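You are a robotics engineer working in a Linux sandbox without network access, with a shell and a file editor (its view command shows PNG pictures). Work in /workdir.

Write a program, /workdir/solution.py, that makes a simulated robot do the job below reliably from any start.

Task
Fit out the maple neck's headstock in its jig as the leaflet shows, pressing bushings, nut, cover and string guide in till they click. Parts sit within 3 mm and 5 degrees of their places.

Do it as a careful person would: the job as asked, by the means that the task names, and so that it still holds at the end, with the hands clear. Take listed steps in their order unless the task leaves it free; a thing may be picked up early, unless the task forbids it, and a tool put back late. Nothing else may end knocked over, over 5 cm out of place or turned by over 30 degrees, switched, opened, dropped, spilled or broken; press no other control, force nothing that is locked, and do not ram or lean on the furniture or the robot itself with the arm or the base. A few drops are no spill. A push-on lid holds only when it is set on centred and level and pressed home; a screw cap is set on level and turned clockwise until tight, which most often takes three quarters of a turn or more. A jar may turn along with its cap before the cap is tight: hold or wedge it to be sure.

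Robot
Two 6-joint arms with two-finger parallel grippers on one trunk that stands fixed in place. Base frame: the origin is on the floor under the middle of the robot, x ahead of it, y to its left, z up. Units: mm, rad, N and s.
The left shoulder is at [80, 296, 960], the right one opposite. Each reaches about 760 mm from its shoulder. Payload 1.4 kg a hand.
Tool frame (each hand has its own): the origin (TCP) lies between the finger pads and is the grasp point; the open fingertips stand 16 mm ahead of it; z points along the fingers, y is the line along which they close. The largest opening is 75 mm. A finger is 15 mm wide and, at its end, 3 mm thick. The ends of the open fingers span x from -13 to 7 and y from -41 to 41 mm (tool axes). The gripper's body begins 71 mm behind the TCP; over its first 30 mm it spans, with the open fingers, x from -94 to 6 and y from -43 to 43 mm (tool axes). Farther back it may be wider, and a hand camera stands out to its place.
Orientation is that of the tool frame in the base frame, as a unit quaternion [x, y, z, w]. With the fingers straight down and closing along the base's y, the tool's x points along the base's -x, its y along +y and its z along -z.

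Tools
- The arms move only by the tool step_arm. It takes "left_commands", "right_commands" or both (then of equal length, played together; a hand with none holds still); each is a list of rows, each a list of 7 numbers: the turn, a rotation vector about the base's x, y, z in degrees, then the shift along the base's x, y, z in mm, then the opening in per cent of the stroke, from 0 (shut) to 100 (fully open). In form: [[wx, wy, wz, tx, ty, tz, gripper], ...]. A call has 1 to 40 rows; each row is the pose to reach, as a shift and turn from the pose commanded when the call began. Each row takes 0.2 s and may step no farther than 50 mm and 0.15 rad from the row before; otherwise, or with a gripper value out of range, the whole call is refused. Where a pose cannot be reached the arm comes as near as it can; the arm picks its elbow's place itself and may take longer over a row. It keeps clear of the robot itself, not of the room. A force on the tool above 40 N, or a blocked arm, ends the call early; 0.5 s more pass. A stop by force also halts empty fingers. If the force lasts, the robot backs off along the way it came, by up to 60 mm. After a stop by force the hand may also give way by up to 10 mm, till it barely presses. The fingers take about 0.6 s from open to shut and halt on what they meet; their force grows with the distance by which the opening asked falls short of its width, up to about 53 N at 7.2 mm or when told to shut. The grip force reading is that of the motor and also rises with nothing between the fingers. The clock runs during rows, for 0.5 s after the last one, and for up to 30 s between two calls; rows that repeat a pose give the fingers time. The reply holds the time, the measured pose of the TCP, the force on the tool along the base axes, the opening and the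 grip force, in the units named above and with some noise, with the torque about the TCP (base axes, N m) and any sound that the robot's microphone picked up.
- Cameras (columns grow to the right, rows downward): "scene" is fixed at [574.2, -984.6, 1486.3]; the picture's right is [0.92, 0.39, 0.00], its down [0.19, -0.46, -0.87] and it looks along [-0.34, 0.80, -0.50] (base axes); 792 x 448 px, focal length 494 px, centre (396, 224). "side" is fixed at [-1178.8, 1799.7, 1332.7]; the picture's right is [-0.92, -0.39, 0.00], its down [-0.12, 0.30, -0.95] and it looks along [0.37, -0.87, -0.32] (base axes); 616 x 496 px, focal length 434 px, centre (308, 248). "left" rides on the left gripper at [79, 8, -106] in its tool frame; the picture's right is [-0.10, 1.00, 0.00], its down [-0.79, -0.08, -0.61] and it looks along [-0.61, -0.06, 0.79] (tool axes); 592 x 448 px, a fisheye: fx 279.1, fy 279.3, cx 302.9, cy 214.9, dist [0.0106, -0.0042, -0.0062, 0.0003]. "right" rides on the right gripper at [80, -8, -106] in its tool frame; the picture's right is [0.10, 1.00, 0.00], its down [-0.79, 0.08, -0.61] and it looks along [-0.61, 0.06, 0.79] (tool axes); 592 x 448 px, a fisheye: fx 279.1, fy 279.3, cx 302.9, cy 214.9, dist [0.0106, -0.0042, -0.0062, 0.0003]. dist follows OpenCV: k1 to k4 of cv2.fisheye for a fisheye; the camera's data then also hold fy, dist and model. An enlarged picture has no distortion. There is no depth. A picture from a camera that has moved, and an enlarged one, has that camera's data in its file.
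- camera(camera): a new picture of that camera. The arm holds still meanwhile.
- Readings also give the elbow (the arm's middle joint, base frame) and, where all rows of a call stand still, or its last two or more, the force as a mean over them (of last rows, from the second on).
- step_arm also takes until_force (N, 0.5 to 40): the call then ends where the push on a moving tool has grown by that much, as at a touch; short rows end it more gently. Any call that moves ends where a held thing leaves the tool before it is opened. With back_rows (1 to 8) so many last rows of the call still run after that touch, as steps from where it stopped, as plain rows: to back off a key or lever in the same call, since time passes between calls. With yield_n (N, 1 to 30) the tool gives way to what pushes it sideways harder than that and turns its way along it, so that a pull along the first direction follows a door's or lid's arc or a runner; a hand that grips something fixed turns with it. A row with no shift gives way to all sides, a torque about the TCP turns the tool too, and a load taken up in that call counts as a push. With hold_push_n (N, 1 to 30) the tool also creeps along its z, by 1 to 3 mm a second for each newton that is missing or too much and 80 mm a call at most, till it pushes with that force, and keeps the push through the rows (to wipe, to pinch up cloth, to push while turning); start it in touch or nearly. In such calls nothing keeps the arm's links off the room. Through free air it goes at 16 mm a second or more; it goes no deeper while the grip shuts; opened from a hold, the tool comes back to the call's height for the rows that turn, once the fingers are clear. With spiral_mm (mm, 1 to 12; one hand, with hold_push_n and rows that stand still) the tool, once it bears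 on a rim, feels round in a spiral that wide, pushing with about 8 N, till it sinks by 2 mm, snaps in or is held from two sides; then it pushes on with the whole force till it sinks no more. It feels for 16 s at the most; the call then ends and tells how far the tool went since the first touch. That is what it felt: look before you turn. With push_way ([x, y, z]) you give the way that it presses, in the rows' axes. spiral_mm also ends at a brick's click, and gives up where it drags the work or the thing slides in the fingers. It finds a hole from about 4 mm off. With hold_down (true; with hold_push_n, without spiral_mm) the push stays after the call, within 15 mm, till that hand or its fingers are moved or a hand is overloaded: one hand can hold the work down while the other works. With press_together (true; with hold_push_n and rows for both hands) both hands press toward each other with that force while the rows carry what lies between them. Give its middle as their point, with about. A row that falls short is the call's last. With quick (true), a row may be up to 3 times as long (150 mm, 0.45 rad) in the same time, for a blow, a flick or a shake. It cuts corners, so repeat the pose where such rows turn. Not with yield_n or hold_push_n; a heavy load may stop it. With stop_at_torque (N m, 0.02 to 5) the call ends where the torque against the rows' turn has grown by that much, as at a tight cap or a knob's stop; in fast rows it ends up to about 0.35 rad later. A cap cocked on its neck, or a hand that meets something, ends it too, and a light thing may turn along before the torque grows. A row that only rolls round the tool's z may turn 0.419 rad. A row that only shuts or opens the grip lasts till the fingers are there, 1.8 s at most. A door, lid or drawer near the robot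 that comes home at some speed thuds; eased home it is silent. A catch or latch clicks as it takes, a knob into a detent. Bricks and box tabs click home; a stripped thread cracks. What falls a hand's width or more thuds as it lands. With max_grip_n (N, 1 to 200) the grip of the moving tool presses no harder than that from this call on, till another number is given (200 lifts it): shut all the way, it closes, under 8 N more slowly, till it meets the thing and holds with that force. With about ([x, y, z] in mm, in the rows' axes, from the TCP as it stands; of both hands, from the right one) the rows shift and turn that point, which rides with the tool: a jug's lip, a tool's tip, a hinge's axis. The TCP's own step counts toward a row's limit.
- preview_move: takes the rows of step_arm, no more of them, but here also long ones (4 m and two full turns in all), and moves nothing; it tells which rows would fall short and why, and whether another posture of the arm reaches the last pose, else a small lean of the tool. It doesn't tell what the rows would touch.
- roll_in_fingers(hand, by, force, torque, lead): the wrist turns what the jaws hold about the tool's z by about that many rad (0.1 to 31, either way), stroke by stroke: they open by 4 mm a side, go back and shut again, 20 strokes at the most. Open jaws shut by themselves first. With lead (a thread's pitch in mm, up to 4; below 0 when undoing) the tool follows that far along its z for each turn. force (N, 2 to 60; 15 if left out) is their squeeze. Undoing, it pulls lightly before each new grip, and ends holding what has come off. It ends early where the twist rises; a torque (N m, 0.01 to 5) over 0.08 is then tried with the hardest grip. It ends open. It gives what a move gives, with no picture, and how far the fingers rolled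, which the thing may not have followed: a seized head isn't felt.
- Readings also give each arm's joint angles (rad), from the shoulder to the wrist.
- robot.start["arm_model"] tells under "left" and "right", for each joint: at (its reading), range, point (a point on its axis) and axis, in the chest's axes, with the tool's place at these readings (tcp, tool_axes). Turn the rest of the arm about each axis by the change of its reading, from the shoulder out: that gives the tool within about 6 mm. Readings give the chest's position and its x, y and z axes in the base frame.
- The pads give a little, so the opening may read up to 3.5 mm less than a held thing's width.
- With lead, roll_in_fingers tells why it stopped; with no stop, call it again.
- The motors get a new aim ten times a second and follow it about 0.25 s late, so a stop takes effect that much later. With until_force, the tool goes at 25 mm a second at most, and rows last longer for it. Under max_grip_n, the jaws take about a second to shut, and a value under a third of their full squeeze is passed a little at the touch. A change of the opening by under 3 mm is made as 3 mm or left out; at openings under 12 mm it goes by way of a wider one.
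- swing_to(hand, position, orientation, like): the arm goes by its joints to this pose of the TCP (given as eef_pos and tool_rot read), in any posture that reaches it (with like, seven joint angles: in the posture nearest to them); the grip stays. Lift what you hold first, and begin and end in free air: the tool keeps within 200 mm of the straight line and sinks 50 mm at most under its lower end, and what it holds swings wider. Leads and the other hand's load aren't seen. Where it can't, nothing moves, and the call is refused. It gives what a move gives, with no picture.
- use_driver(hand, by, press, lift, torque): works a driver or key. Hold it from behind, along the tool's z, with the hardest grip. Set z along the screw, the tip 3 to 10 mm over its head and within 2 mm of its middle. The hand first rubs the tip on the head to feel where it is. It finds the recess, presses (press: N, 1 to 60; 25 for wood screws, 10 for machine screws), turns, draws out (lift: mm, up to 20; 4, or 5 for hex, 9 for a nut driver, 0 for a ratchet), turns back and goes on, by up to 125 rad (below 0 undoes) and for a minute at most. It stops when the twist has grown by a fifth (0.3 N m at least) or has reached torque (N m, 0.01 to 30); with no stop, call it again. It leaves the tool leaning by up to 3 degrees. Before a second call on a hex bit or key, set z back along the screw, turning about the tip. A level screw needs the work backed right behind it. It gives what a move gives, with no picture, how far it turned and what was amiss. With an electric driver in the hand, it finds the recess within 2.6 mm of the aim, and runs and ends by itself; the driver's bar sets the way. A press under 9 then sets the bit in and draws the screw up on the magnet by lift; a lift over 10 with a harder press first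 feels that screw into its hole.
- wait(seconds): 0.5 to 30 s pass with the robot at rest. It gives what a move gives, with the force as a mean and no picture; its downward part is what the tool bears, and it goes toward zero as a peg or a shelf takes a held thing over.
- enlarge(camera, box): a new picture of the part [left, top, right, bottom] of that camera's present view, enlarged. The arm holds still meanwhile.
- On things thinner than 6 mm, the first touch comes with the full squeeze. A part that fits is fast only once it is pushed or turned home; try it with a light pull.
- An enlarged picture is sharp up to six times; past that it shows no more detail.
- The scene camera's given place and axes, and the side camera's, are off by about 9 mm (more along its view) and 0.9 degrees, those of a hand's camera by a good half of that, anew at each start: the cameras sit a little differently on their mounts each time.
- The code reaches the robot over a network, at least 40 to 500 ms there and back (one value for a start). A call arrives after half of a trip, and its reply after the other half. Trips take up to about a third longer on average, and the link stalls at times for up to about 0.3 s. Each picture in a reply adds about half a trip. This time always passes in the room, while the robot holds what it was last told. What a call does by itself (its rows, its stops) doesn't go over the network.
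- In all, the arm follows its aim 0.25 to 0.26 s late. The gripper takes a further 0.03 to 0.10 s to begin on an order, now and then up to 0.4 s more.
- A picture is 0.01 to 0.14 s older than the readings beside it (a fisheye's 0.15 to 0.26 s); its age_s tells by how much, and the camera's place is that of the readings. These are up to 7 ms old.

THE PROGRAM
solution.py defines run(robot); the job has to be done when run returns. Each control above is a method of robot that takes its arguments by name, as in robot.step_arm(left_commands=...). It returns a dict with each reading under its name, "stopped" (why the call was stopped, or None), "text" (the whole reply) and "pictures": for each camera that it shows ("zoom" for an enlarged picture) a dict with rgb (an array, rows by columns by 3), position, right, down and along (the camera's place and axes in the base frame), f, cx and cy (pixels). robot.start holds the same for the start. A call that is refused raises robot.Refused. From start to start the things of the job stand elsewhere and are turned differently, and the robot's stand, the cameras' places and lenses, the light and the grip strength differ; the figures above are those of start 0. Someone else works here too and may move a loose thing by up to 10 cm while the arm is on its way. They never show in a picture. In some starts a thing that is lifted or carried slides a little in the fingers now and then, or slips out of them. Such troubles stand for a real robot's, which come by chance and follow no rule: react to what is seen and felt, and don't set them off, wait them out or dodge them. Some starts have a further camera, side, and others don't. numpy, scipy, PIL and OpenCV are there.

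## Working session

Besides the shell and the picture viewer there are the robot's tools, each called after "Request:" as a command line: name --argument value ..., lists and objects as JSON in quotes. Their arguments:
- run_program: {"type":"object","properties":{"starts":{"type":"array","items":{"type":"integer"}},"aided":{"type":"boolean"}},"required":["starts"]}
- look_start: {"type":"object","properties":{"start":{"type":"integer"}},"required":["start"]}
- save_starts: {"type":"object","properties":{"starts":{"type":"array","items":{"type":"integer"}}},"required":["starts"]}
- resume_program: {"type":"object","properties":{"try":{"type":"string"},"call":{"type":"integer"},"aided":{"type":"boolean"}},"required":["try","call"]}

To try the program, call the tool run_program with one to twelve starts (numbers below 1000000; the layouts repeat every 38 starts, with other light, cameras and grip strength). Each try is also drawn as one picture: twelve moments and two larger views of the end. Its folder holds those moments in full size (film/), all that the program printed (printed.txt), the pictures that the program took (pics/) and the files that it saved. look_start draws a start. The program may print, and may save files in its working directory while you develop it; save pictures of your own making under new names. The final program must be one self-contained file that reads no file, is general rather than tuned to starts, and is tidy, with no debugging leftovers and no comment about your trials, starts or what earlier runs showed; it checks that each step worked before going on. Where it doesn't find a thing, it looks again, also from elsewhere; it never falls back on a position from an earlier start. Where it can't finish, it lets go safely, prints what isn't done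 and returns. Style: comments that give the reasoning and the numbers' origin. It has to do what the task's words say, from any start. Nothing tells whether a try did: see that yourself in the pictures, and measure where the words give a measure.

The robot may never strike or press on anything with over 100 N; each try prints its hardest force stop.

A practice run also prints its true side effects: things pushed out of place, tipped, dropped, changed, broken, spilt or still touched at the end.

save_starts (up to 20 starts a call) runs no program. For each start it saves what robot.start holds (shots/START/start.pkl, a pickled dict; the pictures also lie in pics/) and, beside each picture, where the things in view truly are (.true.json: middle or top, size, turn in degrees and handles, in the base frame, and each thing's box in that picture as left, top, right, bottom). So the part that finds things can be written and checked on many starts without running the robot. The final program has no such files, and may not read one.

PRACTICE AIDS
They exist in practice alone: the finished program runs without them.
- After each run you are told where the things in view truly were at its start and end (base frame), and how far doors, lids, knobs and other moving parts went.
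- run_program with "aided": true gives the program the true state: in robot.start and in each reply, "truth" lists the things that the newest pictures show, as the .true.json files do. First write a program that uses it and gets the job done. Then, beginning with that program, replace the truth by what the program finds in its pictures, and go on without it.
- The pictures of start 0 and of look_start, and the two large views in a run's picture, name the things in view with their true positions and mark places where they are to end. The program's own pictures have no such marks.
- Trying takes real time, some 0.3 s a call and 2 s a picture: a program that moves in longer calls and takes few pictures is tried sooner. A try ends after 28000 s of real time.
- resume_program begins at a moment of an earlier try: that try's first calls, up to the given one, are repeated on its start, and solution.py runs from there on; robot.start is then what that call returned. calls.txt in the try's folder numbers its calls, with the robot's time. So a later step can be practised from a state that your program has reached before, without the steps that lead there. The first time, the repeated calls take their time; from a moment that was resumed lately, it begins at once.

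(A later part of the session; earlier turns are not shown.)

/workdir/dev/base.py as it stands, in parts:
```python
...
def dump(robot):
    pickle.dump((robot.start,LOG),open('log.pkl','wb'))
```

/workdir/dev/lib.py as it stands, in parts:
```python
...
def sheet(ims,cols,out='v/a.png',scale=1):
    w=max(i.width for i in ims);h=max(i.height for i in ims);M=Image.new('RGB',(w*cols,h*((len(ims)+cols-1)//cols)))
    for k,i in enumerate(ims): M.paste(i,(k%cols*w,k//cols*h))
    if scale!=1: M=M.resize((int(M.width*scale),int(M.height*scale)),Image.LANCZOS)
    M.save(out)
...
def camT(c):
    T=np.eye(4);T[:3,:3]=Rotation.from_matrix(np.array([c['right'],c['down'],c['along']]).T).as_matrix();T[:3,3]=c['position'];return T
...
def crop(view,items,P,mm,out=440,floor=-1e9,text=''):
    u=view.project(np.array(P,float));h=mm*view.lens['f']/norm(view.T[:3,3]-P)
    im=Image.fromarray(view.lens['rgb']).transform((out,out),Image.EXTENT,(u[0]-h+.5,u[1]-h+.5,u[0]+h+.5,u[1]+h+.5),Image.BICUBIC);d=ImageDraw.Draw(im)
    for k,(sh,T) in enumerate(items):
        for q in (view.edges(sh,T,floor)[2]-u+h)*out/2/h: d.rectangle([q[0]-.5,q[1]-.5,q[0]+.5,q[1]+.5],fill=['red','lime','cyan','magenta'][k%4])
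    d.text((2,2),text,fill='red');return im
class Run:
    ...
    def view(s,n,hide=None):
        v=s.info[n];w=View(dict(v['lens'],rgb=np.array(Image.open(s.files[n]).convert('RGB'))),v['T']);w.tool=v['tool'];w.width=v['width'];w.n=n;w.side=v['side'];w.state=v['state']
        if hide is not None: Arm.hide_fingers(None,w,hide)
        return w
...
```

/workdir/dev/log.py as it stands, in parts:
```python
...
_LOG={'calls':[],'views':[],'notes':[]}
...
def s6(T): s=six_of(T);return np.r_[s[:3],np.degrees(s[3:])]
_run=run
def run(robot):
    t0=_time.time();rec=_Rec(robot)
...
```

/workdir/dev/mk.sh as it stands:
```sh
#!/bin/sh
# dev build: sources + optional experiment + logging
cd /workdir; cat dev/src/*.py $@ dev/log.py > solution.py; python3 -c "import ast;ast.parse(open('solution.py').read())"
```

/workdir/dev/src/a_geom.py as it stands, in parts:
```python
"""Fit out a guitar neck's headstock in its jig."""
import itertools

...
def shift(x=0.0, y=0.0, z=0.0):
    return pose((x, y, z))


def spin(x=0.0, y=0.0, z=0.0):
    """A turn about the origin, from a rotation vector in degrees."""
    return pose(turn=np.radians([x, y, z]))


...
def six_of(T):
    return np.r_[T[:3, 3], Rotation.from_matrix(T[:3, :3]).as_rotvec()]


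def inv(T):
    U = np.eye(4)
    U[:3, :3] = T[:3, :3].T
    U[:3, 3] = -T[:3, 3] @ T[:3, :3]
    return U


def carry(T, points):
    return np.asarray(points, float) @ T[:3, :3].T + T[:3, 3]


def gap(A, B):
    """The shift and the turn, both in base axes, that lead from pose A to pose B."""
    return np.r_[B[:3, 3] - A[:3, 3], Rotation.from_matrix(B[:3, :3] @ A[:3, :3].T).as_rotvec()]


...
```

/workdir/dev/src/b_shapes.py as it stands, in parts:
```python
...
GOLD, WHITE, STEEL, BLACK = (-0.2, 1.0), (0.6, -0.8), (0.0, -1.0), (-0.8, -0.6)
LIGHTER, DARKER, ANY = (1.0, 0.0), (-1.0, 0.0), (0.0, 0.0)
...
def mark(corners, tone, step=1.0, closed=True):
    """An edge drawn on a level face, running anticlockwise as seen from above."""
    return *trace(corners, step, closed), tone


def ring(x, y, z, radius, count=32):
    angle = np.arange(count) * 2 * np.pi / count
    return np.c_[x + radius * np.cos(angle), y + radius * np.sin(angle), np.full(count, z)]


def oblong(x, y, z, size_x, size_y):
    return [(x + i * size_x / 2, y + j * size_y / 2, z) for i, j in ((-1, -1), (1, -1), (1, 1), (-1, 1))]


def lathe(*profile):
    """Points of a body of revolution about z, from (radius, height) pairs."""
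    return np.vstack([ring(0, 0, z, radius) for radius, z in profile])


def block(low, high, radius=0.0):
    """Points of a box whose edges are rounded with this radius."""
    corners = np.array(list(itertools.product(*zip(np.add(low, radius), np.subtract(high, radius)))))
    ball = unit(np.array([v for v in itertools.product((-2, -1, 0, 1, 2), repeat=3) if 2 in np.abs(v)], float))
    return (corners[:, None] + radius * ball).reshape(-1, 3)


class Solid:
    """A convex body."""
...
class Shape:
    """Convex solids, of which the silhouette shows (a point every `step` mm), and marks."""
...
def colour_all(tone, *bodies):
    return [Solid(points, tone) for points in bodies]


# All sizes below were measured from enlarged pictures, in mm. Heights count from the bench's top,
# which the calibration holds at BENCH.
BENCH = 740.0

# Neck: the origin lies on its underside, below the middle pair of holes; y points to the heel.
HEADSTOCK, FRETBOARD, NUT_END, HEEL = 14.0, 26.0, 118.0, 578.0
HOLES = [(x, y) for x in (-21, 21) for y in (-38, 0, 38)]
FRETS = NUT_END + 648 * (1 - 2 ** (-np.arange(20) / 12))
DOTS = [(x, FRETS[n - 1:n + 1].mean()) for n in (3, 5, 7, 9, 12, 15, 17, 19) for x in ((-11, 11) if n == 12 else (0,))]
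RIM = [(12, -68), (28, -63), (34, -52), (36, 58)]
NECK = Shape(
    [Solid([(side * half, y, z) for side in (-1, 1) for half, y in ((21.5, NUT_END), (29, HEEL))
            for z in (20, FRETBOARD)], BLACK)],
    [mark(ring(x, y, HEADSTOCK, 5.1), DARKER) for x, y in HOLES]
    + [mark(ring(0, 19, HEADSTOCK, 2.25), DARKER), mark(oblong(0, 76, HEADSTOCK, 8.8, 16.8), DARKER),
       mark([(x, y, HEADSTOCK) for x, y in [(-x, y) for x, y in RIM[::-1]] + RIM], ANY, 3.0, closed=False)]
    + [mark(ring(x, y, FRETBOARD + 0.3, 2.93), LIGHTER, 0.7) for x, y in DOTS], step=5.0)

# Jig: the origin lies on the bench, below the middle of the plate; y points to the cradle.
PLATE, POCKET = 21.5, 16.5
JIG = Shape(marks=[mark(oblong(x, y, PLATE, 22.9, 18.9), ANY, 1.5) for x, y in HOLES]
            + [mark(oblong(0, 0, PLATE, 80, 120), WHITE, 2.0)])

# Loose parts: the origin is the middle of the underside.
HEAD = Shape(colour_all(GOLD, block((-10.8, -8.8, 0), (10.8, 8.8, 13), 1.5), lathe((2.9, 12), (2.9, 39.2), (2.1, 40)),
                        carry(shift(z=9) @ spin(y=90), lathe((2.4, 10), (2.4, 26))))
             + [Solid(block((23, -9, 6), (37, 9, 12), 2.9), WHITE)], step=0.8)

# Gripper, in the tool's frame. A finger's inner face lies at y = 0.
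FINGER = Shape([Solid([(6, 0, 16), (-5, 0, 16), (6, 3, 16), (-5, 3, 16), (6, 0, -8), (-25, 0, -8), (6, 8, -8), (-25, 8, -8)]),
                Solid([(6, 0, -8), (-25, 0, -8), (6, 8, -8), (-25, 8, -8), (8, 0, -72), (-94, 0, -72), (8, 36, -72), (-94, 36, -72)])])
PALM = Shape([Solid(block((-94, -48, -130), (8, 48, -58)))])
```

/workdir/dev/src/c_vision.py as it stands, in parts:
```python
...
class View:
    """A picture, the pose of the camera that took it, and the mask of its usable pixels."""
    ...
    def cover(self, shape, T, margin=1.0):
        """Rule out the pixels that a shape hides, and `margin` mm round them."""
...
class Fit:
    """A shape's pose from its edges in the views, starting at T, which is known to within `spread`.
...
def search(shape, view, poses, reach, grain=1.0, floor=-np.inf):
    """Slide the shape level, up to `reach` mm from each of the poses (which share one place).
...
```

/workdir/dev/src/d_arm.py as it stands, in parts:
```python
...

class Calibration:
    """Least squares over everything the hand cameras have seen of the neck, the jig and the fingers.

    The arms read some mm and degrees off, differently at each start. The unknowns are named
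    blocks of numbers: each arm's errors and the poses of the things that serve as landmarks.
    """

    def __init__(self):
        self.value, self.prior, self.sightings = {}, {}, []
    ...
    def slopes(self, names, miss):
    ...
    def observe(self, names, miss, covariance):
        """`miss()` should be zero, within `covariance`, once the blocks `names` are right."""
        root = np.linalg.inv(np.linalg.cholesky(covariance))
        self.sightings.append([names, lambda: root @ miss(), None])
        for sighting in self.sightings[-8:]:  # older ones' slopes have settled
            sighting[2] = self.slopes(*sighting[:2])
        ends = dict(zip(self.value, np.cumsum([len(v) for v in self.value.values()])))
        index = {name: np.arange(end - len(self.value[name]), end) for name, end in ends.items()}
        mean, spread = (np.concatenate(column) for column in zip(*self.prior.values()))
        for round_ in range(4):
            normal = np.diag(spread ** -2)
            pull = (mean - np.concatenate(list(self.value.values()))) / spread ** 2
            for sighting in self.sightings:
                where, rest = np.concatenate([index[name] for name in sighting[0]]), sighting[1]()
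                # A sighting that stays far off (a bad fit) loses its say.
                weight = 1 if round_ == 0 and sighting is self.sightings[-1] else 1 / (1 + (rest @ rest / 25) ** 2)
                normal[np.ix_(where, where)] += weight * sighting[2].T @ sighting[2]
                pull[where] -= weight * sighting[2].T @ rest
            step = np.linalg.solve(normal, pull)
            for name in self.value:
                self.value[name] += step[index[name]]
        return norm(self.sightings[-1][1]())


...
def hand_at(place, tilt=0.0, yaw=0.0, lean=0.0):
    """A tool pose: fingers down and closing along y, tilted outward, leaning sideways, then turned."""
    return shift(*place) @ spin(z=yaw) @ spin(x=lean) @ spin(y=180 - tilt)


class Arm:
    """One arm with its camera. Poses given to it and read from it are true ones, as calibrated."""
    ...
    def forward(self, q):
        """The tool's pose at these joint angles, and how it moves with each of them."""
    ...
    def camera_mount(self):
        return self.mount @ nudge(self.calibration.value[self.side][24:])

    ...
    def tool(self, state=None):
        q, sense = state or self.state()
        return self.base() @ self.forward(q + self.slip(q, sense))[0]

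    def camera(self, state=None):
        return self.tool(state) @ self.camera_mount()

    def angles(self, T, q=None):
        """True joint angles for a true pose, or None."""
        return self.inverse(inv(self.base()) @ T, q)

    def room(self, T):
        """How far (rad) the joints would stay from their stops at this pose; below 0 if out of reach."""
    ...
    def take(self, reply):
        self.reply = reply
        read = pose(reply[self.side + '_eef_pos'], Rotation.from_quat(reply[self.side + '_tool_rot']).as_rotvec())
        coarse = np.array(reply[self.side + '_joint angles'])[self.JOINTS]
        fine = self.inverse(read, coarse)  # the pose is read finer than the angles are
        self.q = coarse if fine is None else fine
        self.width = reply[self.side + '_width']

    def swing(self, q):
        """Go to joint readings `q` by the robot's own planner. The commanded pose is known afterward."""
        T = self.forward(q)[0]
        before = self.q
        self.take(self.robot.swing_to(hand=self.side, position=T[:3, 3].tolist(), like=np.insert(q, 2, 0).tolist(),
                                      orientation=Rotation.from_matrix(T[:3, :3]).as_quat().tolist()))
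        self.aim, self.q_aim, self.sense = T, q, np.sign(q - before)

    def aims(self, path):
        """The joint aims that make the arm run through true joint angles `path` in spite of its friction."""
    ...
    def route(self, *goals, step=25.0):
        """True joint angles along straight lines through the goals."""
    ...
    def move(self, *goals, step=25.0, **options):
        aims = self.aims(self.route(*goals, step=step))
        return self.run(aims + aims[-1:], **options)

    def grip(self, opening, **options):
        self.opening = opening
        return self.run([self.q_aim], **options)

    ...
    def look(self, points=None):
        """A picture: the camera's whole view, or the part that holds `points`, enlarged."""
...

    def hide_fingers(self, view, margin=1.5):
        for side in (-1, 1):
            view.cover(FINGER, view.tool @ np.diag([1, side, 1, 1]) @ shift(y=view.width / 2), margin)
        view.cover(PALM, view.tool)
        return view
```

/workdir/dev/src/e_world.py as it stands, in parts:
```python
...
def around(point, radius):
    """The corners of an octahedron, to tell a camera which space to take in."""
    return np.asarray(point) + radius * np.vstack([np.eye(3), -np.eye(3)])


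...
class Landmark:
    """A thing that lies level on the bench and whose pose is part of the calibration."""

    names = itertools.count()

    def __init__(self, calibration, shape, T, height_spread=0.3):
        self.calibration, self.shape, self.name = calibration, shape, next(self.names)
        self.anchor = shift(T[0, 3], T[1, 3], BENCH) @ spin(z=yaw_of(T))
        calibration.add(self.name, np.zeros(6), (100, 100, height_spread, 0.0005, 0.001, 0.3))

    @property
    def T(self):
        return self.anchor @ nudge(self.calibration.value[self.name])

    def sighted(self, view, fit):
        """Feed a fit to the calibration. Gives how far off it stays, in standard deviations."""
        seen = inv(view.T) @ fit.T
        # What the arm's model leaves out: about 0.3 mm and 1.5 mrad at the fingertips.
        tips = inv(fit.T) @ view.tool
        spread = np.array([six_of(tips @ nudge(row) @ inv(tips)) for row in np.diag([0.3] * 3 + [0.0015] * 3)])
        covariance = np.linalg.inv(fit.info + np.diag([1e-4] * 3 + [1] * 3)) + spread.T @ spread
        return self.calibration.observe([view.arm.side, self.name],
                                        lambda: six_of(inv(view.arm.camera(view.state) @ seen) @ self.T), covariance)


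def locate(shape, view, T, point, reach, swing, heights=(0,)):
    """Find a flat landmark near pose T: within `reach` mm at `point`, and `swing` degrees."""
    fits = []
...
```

View /workdir/v/a.png

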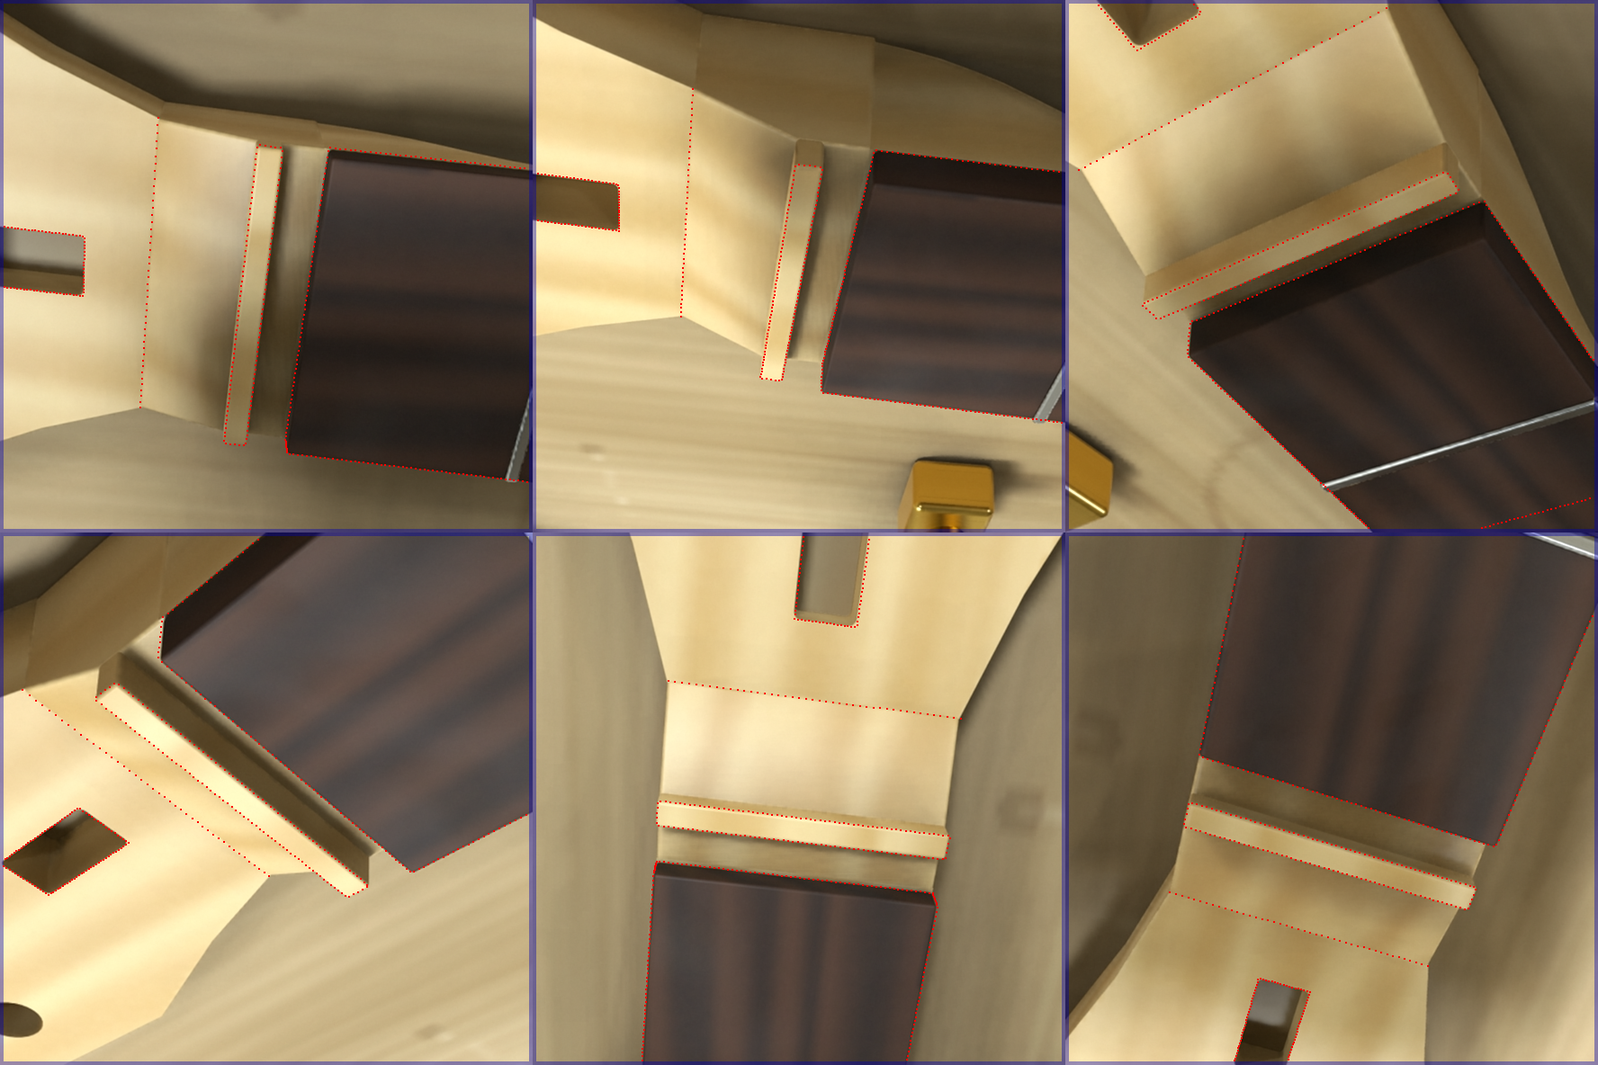

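```bash
cd /workdir && cat > dev/t.py <<'E'
exec(open('dev/lib.py').read())
ims=[]
for s in (3,4,6,7,8,9,10,11,12,13,14,16):
    st=pickle.load(open('shots/%d/start.pkl'%s,'rb'));p=st['pictures']['scene']
    tr=json.load(open(glob.glob('shots/%d/pics/*scene.true.json'%s)[0]))
    tr=tr if isinstance(tr,list) else tr.get('things',tr)
    c=[t for t in tr if 'cover' in t['name']]
    if not c: continue
    c=c[0]['centre'];v=View(p,camT(p));J=shift(c[0]+100,c[1]-368,740)
    sh=Shape(marks=[mark(oblong(0,0,21,80,120),ANY,2)]+[mark([(x,y0,0),(x,y0+50,0)],ANY,2,False) for x in (100,200) for y0 in range(0,600,100)])
    ims.append(crop(v,[(sh,J)],carry(J,(60,200,50)),380,480,text=str(s)))
sheet(ims,4)
E
python3 dev/t.py
```

```text
(no output)
```

View /workdir/v/a.png

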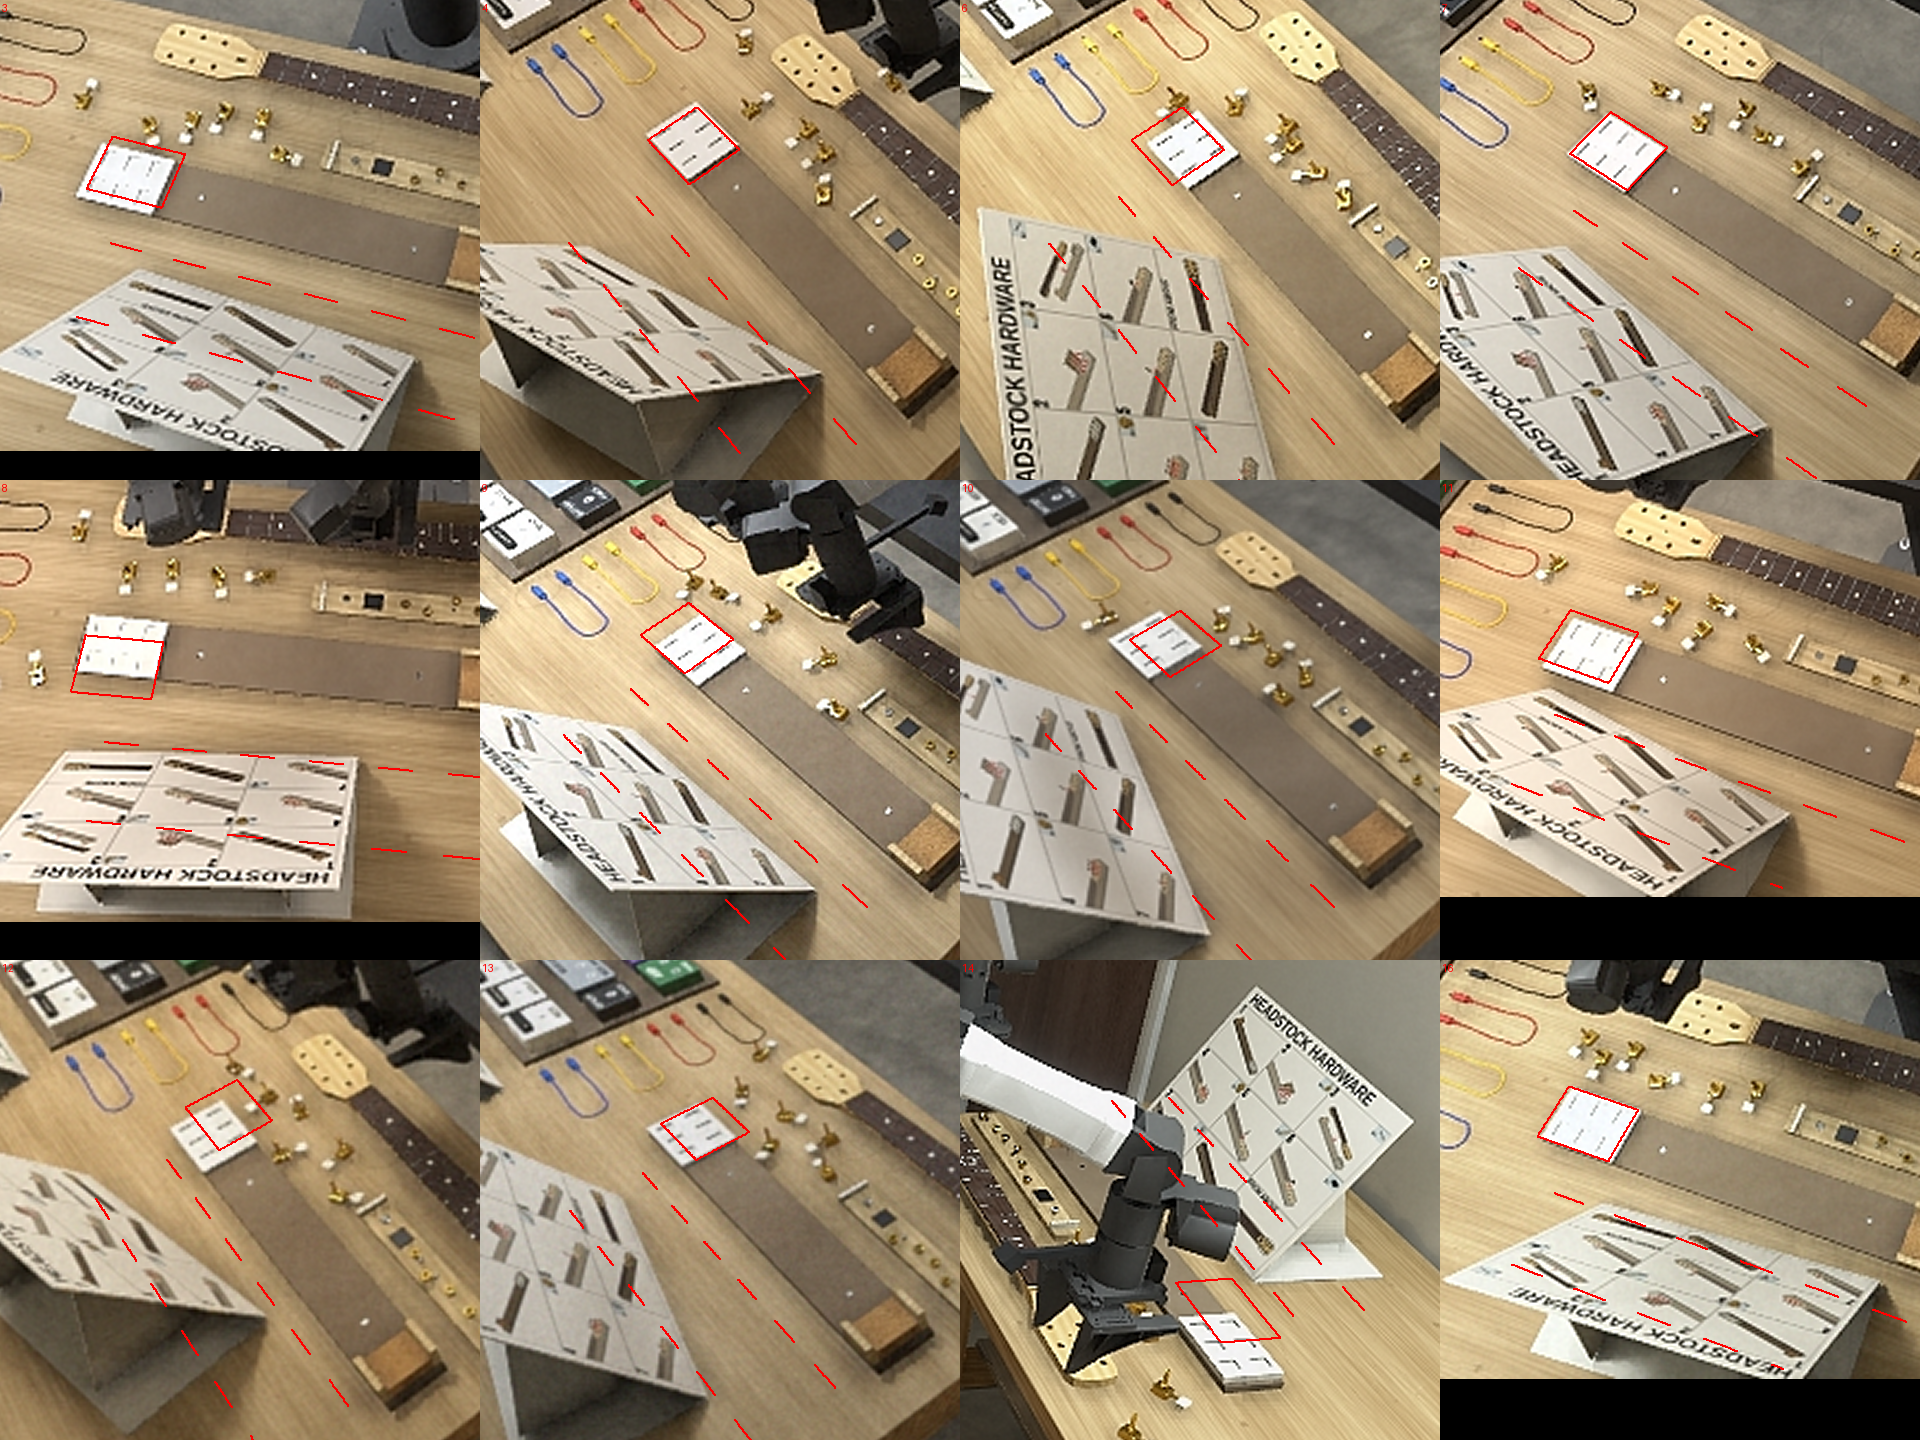

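```bash
cd /workdir && python3 - <<'E'
s=open('dev/src/b_shapes.py').read()
s=s[:s.index('# All sizes below')]
s+='''# All sizes below were measured from enlarged pictures, in mm. Heights count from the bench's top,
# which the calibration holds at BENCH.
BENCH = 740.0

# Neck: the origin lies on its underside, below the middle pair of holes; y points to the heel.
HEADSTOCK, FRETBOARD, NUT_END, HEEL = 14.0, 26.0, 118.0, 578.0
HOLES = [(x, y) for x in (-21, 21) for y in (-38, 0, 38)]
GUIDE_HOLE, COVER_SLOT, NUT_SLOT = (0, 19, HEADSTOCK), (0, 76, HEADSTOCK), (0, 114.7, 20.5)
FRETS = NUT_END + 648 * (1 - 2 ** (-np.arange(20) / 12))
DOTS = [(x, FRETS[n - 1:n + 1].mean()) for n in (3, 5, 7, 9, 12, 15, 17, 19) for x in ((-11, 11) if n == 12 else (0,))]
RIM = [(12, -68), (28, -63), (34, -52), (36, 58)]
NECK = Shape(
    [Solid([(side * half, y, z) for side in (-1, 1) for half, y in ((21.5, NUT_END), (29, HEEL))
            for z in (20.5, FRETBOARD)], BLACK)],
    [mark(ring(x, y, HEADSTOCK, 5.1), DARKER) for x, y in HOLES]
    + [mark(ring(*GUIDE_HOLE, 2.25), DARKER), mark(oblong(*COVER_SLOT, 8.8, 16.7), DARKER),
       mark([(x, y, HEADSTOCK) for x, y in [(-x, y) for x, y in RIM[::-1]] + RIM], ANY, 3.0, closed=False)]
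    + [mark(ring(x, y, FRETBOARD + 0.3, 2.93), LIGHTER, 0.7) for x, y in DOTS], step=5.0)

# Jig: the origin lies on the bench, below the middle of the plate; y points to the cradle.
PLATE, POCKET, NECK_SEAT = 21.0, 16.0, 29.0
JIG = Shape(marks=[mark(oblong(x, y, PLATE, 22.9, 18.9), ANY, 1.5) for x, y in HOLES]
            + [mark(oblong(0, 0, PLATE, 80, 120), WHITE, 2.0)])

# Loose parts: the origin is the middle of the underside.
HEAD = Shape(colour_all(GOLD, block((-10.8, -8.8, 0), (10.8, 8.8, 13), 1.5), lathe((2.9, 12), (2.9, 39.2), (2.1, 40)),
                        carry(shift(z=9) @ spin(y=90), lathe((2.4, 10), (2.4, 26))))
             + [Solid(block((23, -9, 6), (37, 9, 12), 2.9), WHITE)], step=0.8)
BUSHING = Shape(colour_all(GOLD, lathe((7.1, 6.4), (7.1, 10.2), (6.6, 10.7)), lathe((4.4, 0), (4.75, 0.4), (4.75, 6.9))),
                [mark(ring(0, 0, 10.7, 3.7), ANY, 0.5)], step=0.4)
NUT = Shape([Solid(block((-21.5, -3, 0), (21.5, 3, 10.8), 0.7), WHITE)], step=0.6)
COVER = Shape(colour_all(BLACK, block((-12, -15, 7.3), (12, 15, 11), 0.8), block((-4, -8, 0), (4, 8, 7.8), 0.4)), step=0.6)
GUIDE = Shape(colour_all(ANY, lathe((6, 13.5), (6, 17.5), (4.5, 19)), lathe((3.5, 8), (3.5, 14)), lathe((2, 0), (2, 8.5))),
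              [mark(ring(0, 0, 19, 4.5), ANY, 0.4)], step=0.4)

# Gripper, in the tool's frame. A finger's sections: z, from and to in x, from and to beyond the opening.
FINGER = [(14.3, -7.4, 5.85, 0, 2.8), (-12.4, -28.2, 5.7, 0.45, 7.6), (-46.7, -51.1, 5.9, 2.5, 21.6), (-72, -80, 6, 2.5, 33)]
PALM = Shape([Solid(block((-94, -48, -130), (8, 48, -58)))])


@functools.lru_cache(64)
def fingers(opening):
    sections = [[[(x, side * (opening / 2 + y), z) for x in (x0, x1) for y in (y0, y1)] for z, x0, x1, y0, y1 in FINGER]
                for side in (-1, 1)]
    return Shape([Solid(a + b, DARKER) for finger in sections for a, b in zip(finger, finger[1:])], step=0.7)
'''
open('dev/src/b_shapes.py','w').write(s)
s=open('dev/src/a_geom.py').read().replace('import itertools','import functools\nimport itertools');open('dev/src/a_geom.py','w').write(s)
s=open('dev/src/d_arm.py').read()
s=s.replace('''        root = np.linalg.inv(np.linalg.cholesky(covariance))
        self.sightings.append([names, lambda: root @ miss(), None])
        for sighting in self.sightings[-8:]:  # older ones' slopes have settled
            sighting[2] = self.slopes(*sighting[:2])
''','''        self.sightings.append(Sighting(names, miss, np.linalg.inv(np.linalg.cholesky(covariance))))
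        for sighting in self.sightings[-8:]:  # older ones' slopes have settled
            sighting.slopes = self.slopes(sighting.names, sighting.rest)
''').replace('''np.concatenate([index[name] for name in sighting[0]]), sighting[1]()''','''np.concatenate([index[name] for name in sighting.names]), sighting.rest()''').replace('sighting[2]','sighting.slopes').replace('self.sightings[-1][1]()','self.sightings[-1].rest()')
s=s.replace('''class Calibration:''','''class Sighting:
    def __init__(self, names, miss, root):
        self.names, self.miss, self.root, self.slopes = names, miss, root, None

    def rest(self):
        """What the sighting still misses by, in standard deviations."""
        return self.root @ self.miss()


class Calibration:''')
s=s[:s.index('    def hide_fingers')]+'''    def mount_miss(self, seen):
        return six_of(self.camera_mount() @ seen)

    def sight_fingers(self):
        """Learn where the camera sits from the fingertips, which must stand against a light ground."""
        shape = fingers(round(self.width, 1))
        view = self.look(carry(self.tool(), [(0, side * (self.width / 2 + 12), 0) for side in (-1, 1)]))
        view.T = self.camera_mount()
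        fit = Fit(shape, [view], np.eye(4), (3, 3, 3, 0.02, 0.02, 0.02), 3.0)
        if fit.support > 0.6:
            covariance = np.linalg.inv(fit.info + np.eye(6) * 1e-3) + np.diag([0.1] * 3 + [0.005] * 3) ** 2
            self.calibration.observe([self.side], functools.partial(self.mount_miss, inv(view.T) @ fit.T), covariance)
        return fit


def hide_fingers(view, margin=1.5):
    view.cover(fingers(round(view.width, 1)), view.tool, margin)
    view.cover(PALM, view.tool)
    return view
'''
open('dev/src/d_arm.py','w').write(s)
s=open('dev/src/e_world.py').read()
s=s.replace('''        return self.calibration.observe([view.arm.side, self.name],
                                        lambda: six_of(inv(view.arm.camera(view.state) @ seen) @ self.T), covariance)
''','''        return self.calibration.observe([view.arm.side, self.name],
                                        functools.partial(self.miss, view.arm, view.state, seen), covariance)

    def miss(self, arm, state, seen):
        return six_of(inv(arm.camera(state) @ seen) @ self.T)
''').replace('''    names = itertools.count()

''','').replace('next(self.names)','len(calibration.value)')
open('dev/src/e_world.py','w').write(s)
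s=open('dev/lib.py').read().replace('Arm.hide_fingers(None,w,hide)','hide_fingers(w,hide)');open('dev/lib.py','w').write(s)
s=open('dev/log.py').read()
s=s.replace('''_run=run
''','''class _P(_pk.Pickler):
    def persistent_id(s,o):
        if isinstance(o,_Rec): return 'robot'
        if isinstance(o,(type,Shape)) or type(o).__name__ in ('function','Kind'):
            for n,g in globals().items():
                if g is o: return n
def checkpoint(obj,name):
    with open('ck_%s.pkl'%name,'wb') as f: _P(f).dump(obj)
    print('== checkpoint',name,'call',_LOG['n'])
def restore(robot,path):
    class U(_pk.Unpickler):
        def persistent_load(s,n): return robot if n=='robot' else globals()[n]
    return U(open(path,'rb')).load()
_run=run
''')
open('dev/log.py','w').write(s)
E
cat > dev/x2.py <<'E'
def viewpoint(point,tilt,yaw,back,side=0):
    return hand_at(point,tilt,yaw)@shift(-22,side,-back)
def run(robot):
    cal=Calibration();arms={s:Arm(robot,s,cal) for s in ('right','left')};R_,L_=arms['right'],arms['left']
    R_.swing(R_.angles(hand_at((350,-250,950),5)));L_.swing(L_.angles(hand_at((350,300,950),5)))
    R_.run([R_.q_aim])
    v=hide_fingers(R_.look(),8)
    T,sc=search(NECK,v,[shift(350,-250,740)@spin(z=a) for a in np.arange(-10,10.1,1.)],220,2.0);print(s6(T),sc)
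    p=carry(T,(0,20,14));R_.move(viewpoint(p,5,0,150))
    v=hide_fingers(R_.look(around(p,110)),8)
    f=locate(NECK,v,T,p,40,6,(-24,-16,-8,0,8,16,24));print(s6(f.T),f.support,f.count)
    neck=Landmark(cal,NECK,f.T);print(neck.sighted(v,f))
    def sight(arm,mark,pt,tilt,yaw,back,reach=15,heights=(0,),rad=90):
        p=carry(mark.T,pt);G=viewpoint(p,tilt,yaw,back)
        if arm.room(G)<0.05: print('skip',pt,tilt,yaw);return
        arm.move(G);v=hide_fingers(arm.look(around(p,rad)),8)
        f=locate(mark.shape,v,mark.T,p,reach,9 if reach>30 else 3,heights);e=carry(f.T,pt)-p
        print(arm.side,pt,tilt,yaw,'err',e,np.degrees(gap(mark.T,f.T)[3:]),'%.2f'%f.support,f.count,'chi %.1f'%(mark.sighted(v,f) if f.support>.68 else -1))
    for a in (((0,20,14),25,-45,90),((0,20,14),0,50,80),((0,80,14),30,0,70),((0,100,14),15,80,80),((0,20,14),10,-80,80)): sight(R_,neck,*a)
    R_.move(hand_at((450,-280,920),20));v=hide_fingers(R_.look(),8)
    f=R_.sight_fingers();print('fingers',s6(f.T),f.support,f.count)
    T,sc=search(JIG,v,[shift(neck.T[0,3]+210,-250,740)@spin(z=a) for a in np.arange(-6,6.1,2.)],180,2.0);print('jig',s6(T),sc)
    jig=Landmark(cal,JIG,T,1.0)
    for a in ((20,0,90),(35,-35,80),(30,40,80),(30,0,50),(10,0,70)): sight(R_,jig,(0,0,22),*a,rad=75)
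    print('jig',s6(jig.T),'neck',s6(neck.T))
    R_.move(hand_at((neck.T[0,3]+60,jig.T[1,3],900),10))
    f=R_.sight_fingers();print('fingers',s6(f.T),f.support,f.count)
    checkpoint((cal,R_,L_,neck,jig,robot.start['truth']),'cal')
E
dev/mk.sh dev/x2.py
```

```text
(no output)
```

Request:
run_program --starts '[5,0]' --aided true

```text
start 5: the program ran to its end; ended at 47 s after 31 calls; force stops 0; side effects: none; picture: runs/015_start5/film.png
truly, at the start (base frame, mm): fretted maple neck middle [307.0, 2.0, 753.0], turned -90.0 degrees; gold machine head middle [445.0, -334.0, 760.0], turned -18.0 degrees; gold machine head middle [453.0, -18.0, 760.0], turned 96.0 degrees; gold machine head middle [395.0, -259.0, 760.0], turned -86.0 degrees; gold machine head middle [392.0, -187.0, 760.0], turned 165.0 degrees; gold machine head middle [401.0, -122.0, 760.0], turned -62.0 degrees; gold machine head middle [469.0, -120.0, 760.0], turned -167.0 degrees; gold bushing middle [430.0, 362.0, 757.0], turned -78.0 degrees; gold bushing middle [430.0, 326.0, 757.0], turned -86.0 degrees; gold bushing middle [418.0, 292.0, 757.0], turned -94.0 degrees; gold bushing middle [418.0, 246.0, 757.0], turned -94.0 degrees; gold bushing middle [419.0, 209.0, 757.0], turned -96.0 degrees; gold bushing middle [415.0, 155.0, 757.0], turned -96.0 degrees; truss rod cover middle [425.0, 115.0, 753.0], turned -90.0 degrees; silver string guide middle [425.0, 73.0, 753.0], turned -90.0 degrees; white string nut middle [425.0, 37.0, 757.0], turned -90.0 degrees
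truly, at the end (base frame, mm): fretted maple neck middle [307.0, 2.0, 753.0], turned -90.0 degrees; gold machine head middle [445.0, -334.0, 760.0], turned -18.0 degrees; gold machine head middle [453.0, -18.0, 760.0], turned 96.0 degrees; gold machine head middle [395.0, -259.0, 760.0], turned -86.0 degrees; gold machine head middle [392.0, -187.0, 760.0], turned 165.0 degrees; gold machine head middle [401.0, -122.0, 760.0], turned -62.0 degrees; gold machine head middle [469.0, -120.0, 760.0], turned -167.0 degrees; gold bushing middle [430.0, 362.0, 757.0], turned -78.0 degrees; gold bushing middle [430.0, 326.0, 757.0], turned -86.0 degrees; gold bushing middle [418.0, 292.0, 757.0], turned -94.0 degrees; gold bushing middle [418.0, 246.0, 757.0], turned -94.0 degrees; gold bushing middle [419.0, 209.0, 757.0], turned -96.0 degrees; gold bushing middle [415.0, 155.0, 757.0], turned -96.0 degrees; truss rod cover middle [425.0, 115.0, 753.0], turned -90.0 degrees; silver string guide middle [425.0, 73.0, 753.0], turned -90.0 degrees; white string nut middle [425.0, 37.0, 757.0], turned -90.0 degrees
[ 296. -258.  740.    0.    0.    0.] 0.82209694
[ 295.49 -258.83  742.61   -0.93    2.14   -0.06] 0.9973118279569892 372
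0.055327570949634926
right (0, 20, 14) 25 -45 err [ 2.26  8.14 -2.28] [ 0.59 -0.13 -0.11] 1.00 350 chi 0.3
right (0, 20, 14) 0 50 err [-1.4   1.46  0.09] [ 0.18  0.46 -0.03] 1.00 335 chi 0.7
right (0, 80, 14) 30 0 err [-1.07  0.53  0.1 ] [ 0.41 -0.02 -0.02] 0.99 321 chi 0.4
right (0, 100, 14) 15 80 err [0.8  1.57 0.12] [ 0.28 -0.03 -0.  ] 0.96 280 chi 1.3
right (0, 20, 14) 10 -80 err [-0.21 -1.32 -0.04] [ 0.19  0.08 -0.25] 1.00 350 chi 1.7
fingers [ 0.09 -0.59  0.31  0.07  0.   -0.31] 0.7697594501718213 291
jig [ 528.78 -252.    740.      0.      0.      0.  ] 0.7013711
right (0, 0, 22) 20 0 err [ 0.23  0.54 -0.25] [-0.12  0.02  0.13] 0.98 530 chi 0.5
right (0, 0, 22) 35 -35 err [ 0.17 -0.65  0.3 ] [-0.08 -0.12  0.02] 0.98 517 chi 1.2
right (0, 0, 22) 30 40 err [-0.01  0.24  0.14] [0.1  0.16 0.16] 0.96 520 chi 1.2
right (0, 0, 22) 30 0 err [ 0.37 -0.54 -0.13] [ 0.06 -0.06 -0.01] 0.95 521 chi 1.4
right (0, 0, 22) 10 0 err [ 0.44  0.36 -0.03] [ 0.1   0.02 -0.04] 0.97 519 chi 1.0
jig [ 529.48 -252.62  739.99   -0.01   -0.01    0.05] neck [ 312.99 -252.62  740.      0.01    0.01    0.44]
fingers [ 0.   -0.02  0.02  0.08  0.    0.06] 0.7689655172413793 290
== checkpoint cal call 31
calls 31 pics 15 real 25 s cpu 5 s

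start 0: the program ran to its end; ended at 44 s after 27 calls; force stops 0; side effects: none; picture: runs/015_start0/film.png
truly, at the start (base frame, mm): fretted maple neck middle [406.0, 137.0, 753.0], turned -90.0 degrees; gold machine head middle [500.0, 94.0, 760.0], turned -75.0 degrees; gold machine head middle [508.0, 4.0, 760.0], turned -113.0 degrees; gold machine head middle [575.0, -28.0, 760.0], turned 179.0 degrees; gold machine head middle [534.0, -140.0, 760.0], turned -105.0 degrees; gold machine head middle [704.0, -242.0, 760.0], turned -175.0 degrees; gold machine head middle [530.0, -186.0, 760.0], turned 97.0 degrees; gold bushing middle [537.0, 444.0, 757.0], turned -85.0 degrees; gold bushing middle [525.0, 413.0, 757.0], turned -90.0 degrees; gold bushing middle [525.0, 376.0, 757.0], turned -90.0 degrees; gold bushing middle [535.0, 343.0, 757.0], turned -84.0 degrees; gold bushing middle [523.0, 311.0, 757.0], turned -77.0 degrees; gold bushing middle [514.0, 262.0, 757.0], turned -92.0 degrees; truss rod cover middle [525.0, 215.0, 753.0], turned -90.0 degrees; silver string guide middle [525.0, 173.0, 753.0], turned -90.0 degrees; white string nut middle [525.0, 137.0, 757.0], turned -90.0 degrees
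truly, at the end (base frame, mm): fretted maple neck middle [406.0, 137.0, 753.0], turned -90.0 degrees; gold machine head middle [500.0, 94.0, 760.0], turned -75.0 degrees; gold machine head middle [508.0, 4.0, 760.0], turned -113.0 degrees; gold machine head middle [575.0, -28.0, 760.0], turned 179.0 degrees; gold machine head middle [534.0, -140.0, 760.0], turned -105.0 degrees; gold machine head middle [704.0, -242.0, 760.0], turned -175.0 degrees; gold machine head middle [530.0, -186.0, 760.0], turned 97.0 degrees; gold bushing middle [537.0, 444.0, 757.0], turned -85.0 degrees; gold bushing middle [525.0, 413.0, 757.0], turned -90.0 degrees; gold bushing middle [525.0, 376.0, 757.0], turned -90.0 degrees; gold bushing middle [535.0, 343.0, 757.0], turned -84.0 degrees; gold bushing middle [523.0, 311.0, 757.0], turned -77.0 degrees; gold bushing middle [514.0, 262.0, 757.0], turned -92.0 degrees; truss rod cover middle [525.0, 215.0, 753.0], turned -90.0 degrees; silver string guide middle [525.0, 173.0, 753.0], turned -90.0 degrees; white string nut middle [525.0, 137.0, 757.0], turned -90.0 degrees
[ 416. -116.  740.    0.    0.    1.] 0.6432128
[ 412.43 -113.07  743.13    0.93   -1.75    1.54] 1.0 369
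0.03928794941449661
right (0, 20, 14) 25 -45 err [-5.66  1.92  1.34] [-0.17  0.37 -0.2 ] 1.00 350 chi 0.2
right (0, 20, 14) 0 50 err [-2.14 -1.16 -0.27] [-0.06  0.05 -0.04] 1.00 332 chi 0.2
right (0, 80, 14) 30 0 err [ 0.41 -0.51  1.09] [-0.14 -0.27 -0.06] 1.00 322 chi 0.6
right (0, 100, 14) 15 80 err [ 0.85  0.59 -0.06] [ 0.27 -0.06 -0.  ] 0.99 254 chi 1.1
right (0, 20, 14) 10 -80 err [-0.28 -0.99  0.19] [-0.12  0.06 -0.09] 1.00 351 chi 0.6
fingers [ 0.47  0.8   0.39 -0.04  0.22  0.46] 0.7800687285223368 291
jig [ 614.82 -152.    740.      0.      0.      0.  ] 0.51074
skip (0, 0, 22) 20 0
right (0, 0, 22) 35 -35 err [1.48 1.08 1.61] [ 0.02 -0.29  0.07] 0.98 515 chi 0.7
right (0, 0, 22) 30 40 err [-0.72 -0.58 -0.39] [-0.07  0.18  0.14] 0.94 516 chi 1.4
right (0, 0, 22) 30 0 err [-0.31 -0.38 -0.03] [-0.14  0.04 -0.04] 0.94 530 chi 1.0
skip (0, 0, 22) 10 0
jig [ 615.51 -152.61  740.52   -0.     -0.01   -0.04] neck [ 396.93 -118.14  739.96    0.      0.02    0.1 ]
fingers [ 0.01  0.   -0.06  0.08  0.02 -0.  ] 0.7889273356401384 289
== checkpoint cal call 27
calls 27 pics 13 real 22 s cpu 4 s
```

```bash
cd /workdir && cat > dev/x3.py <<'E'
def run(robot):
    cal,A,L_,neck,jig,truth=restore(robot,'/workdir/runs/015_start5/ck_cal.pkl')
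    def st(tag):
        r=A.reply;T=A.tool();F=A.forward(A.q)[0]
        print(tag,'t=%.1f'%r['time_s'],'tool',T[:3,3],'aim-read',gap(F,A.aim)[:3],'dq',((A.q_aim-A.q)*1000).round(0),'F',np.array(r['right_contact_force']),r['stopped'])
    def raw(rows,**k):
        A.take(robot.step_arm(right_commands=[[0,0,0,*map(float,r),A.opening/.75] for r in rows],**k))
    A.grip(0)
    P=np.array([370,-375,740.]);
    for mode in range(4):
        A.move(hand_at(P+(0,0,70),0));st('above')
        A.move(hand_at(P+(0,0,30),0),step=8);st('near')
        if mode==0:
            A.move(hand_at(P+(0,0,5),0),step=3,until_force=5);st('touch')
        if mode==1:
            A.move(hand_at(P+(0,0,13),0),step=3);st('plain')
            for k in range(4):
                A.run([A.aims(A.route(hand_at(P+(0,0,13-4*(k+1)),0)))[-1]]*3);st('deeper')
        if mode==2:
            raw([(0,0,0)]*10,hold_push_n=8,push_way=[0,0,-1]);st('push')
        if mode==3:
            raw([(0,0,0)]*10,hold_push_n=20,push_way=[0,0,-1],spiral_mm=3);st('spiral')
        raw([(0,0,0)]*2);st('still')
        raw([(0,0,z) for z in (5,10,15,20,25,30,35,40,45,50,50)]);st('up50')
        raw([(0,0,z) for z in (-5,-10,-15,-20,-25,-25)]);st('down25')
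        A.swing(A.q);st('swing')
E
dev/mk.sh dev/x3.py
```

```text
(no output)
```

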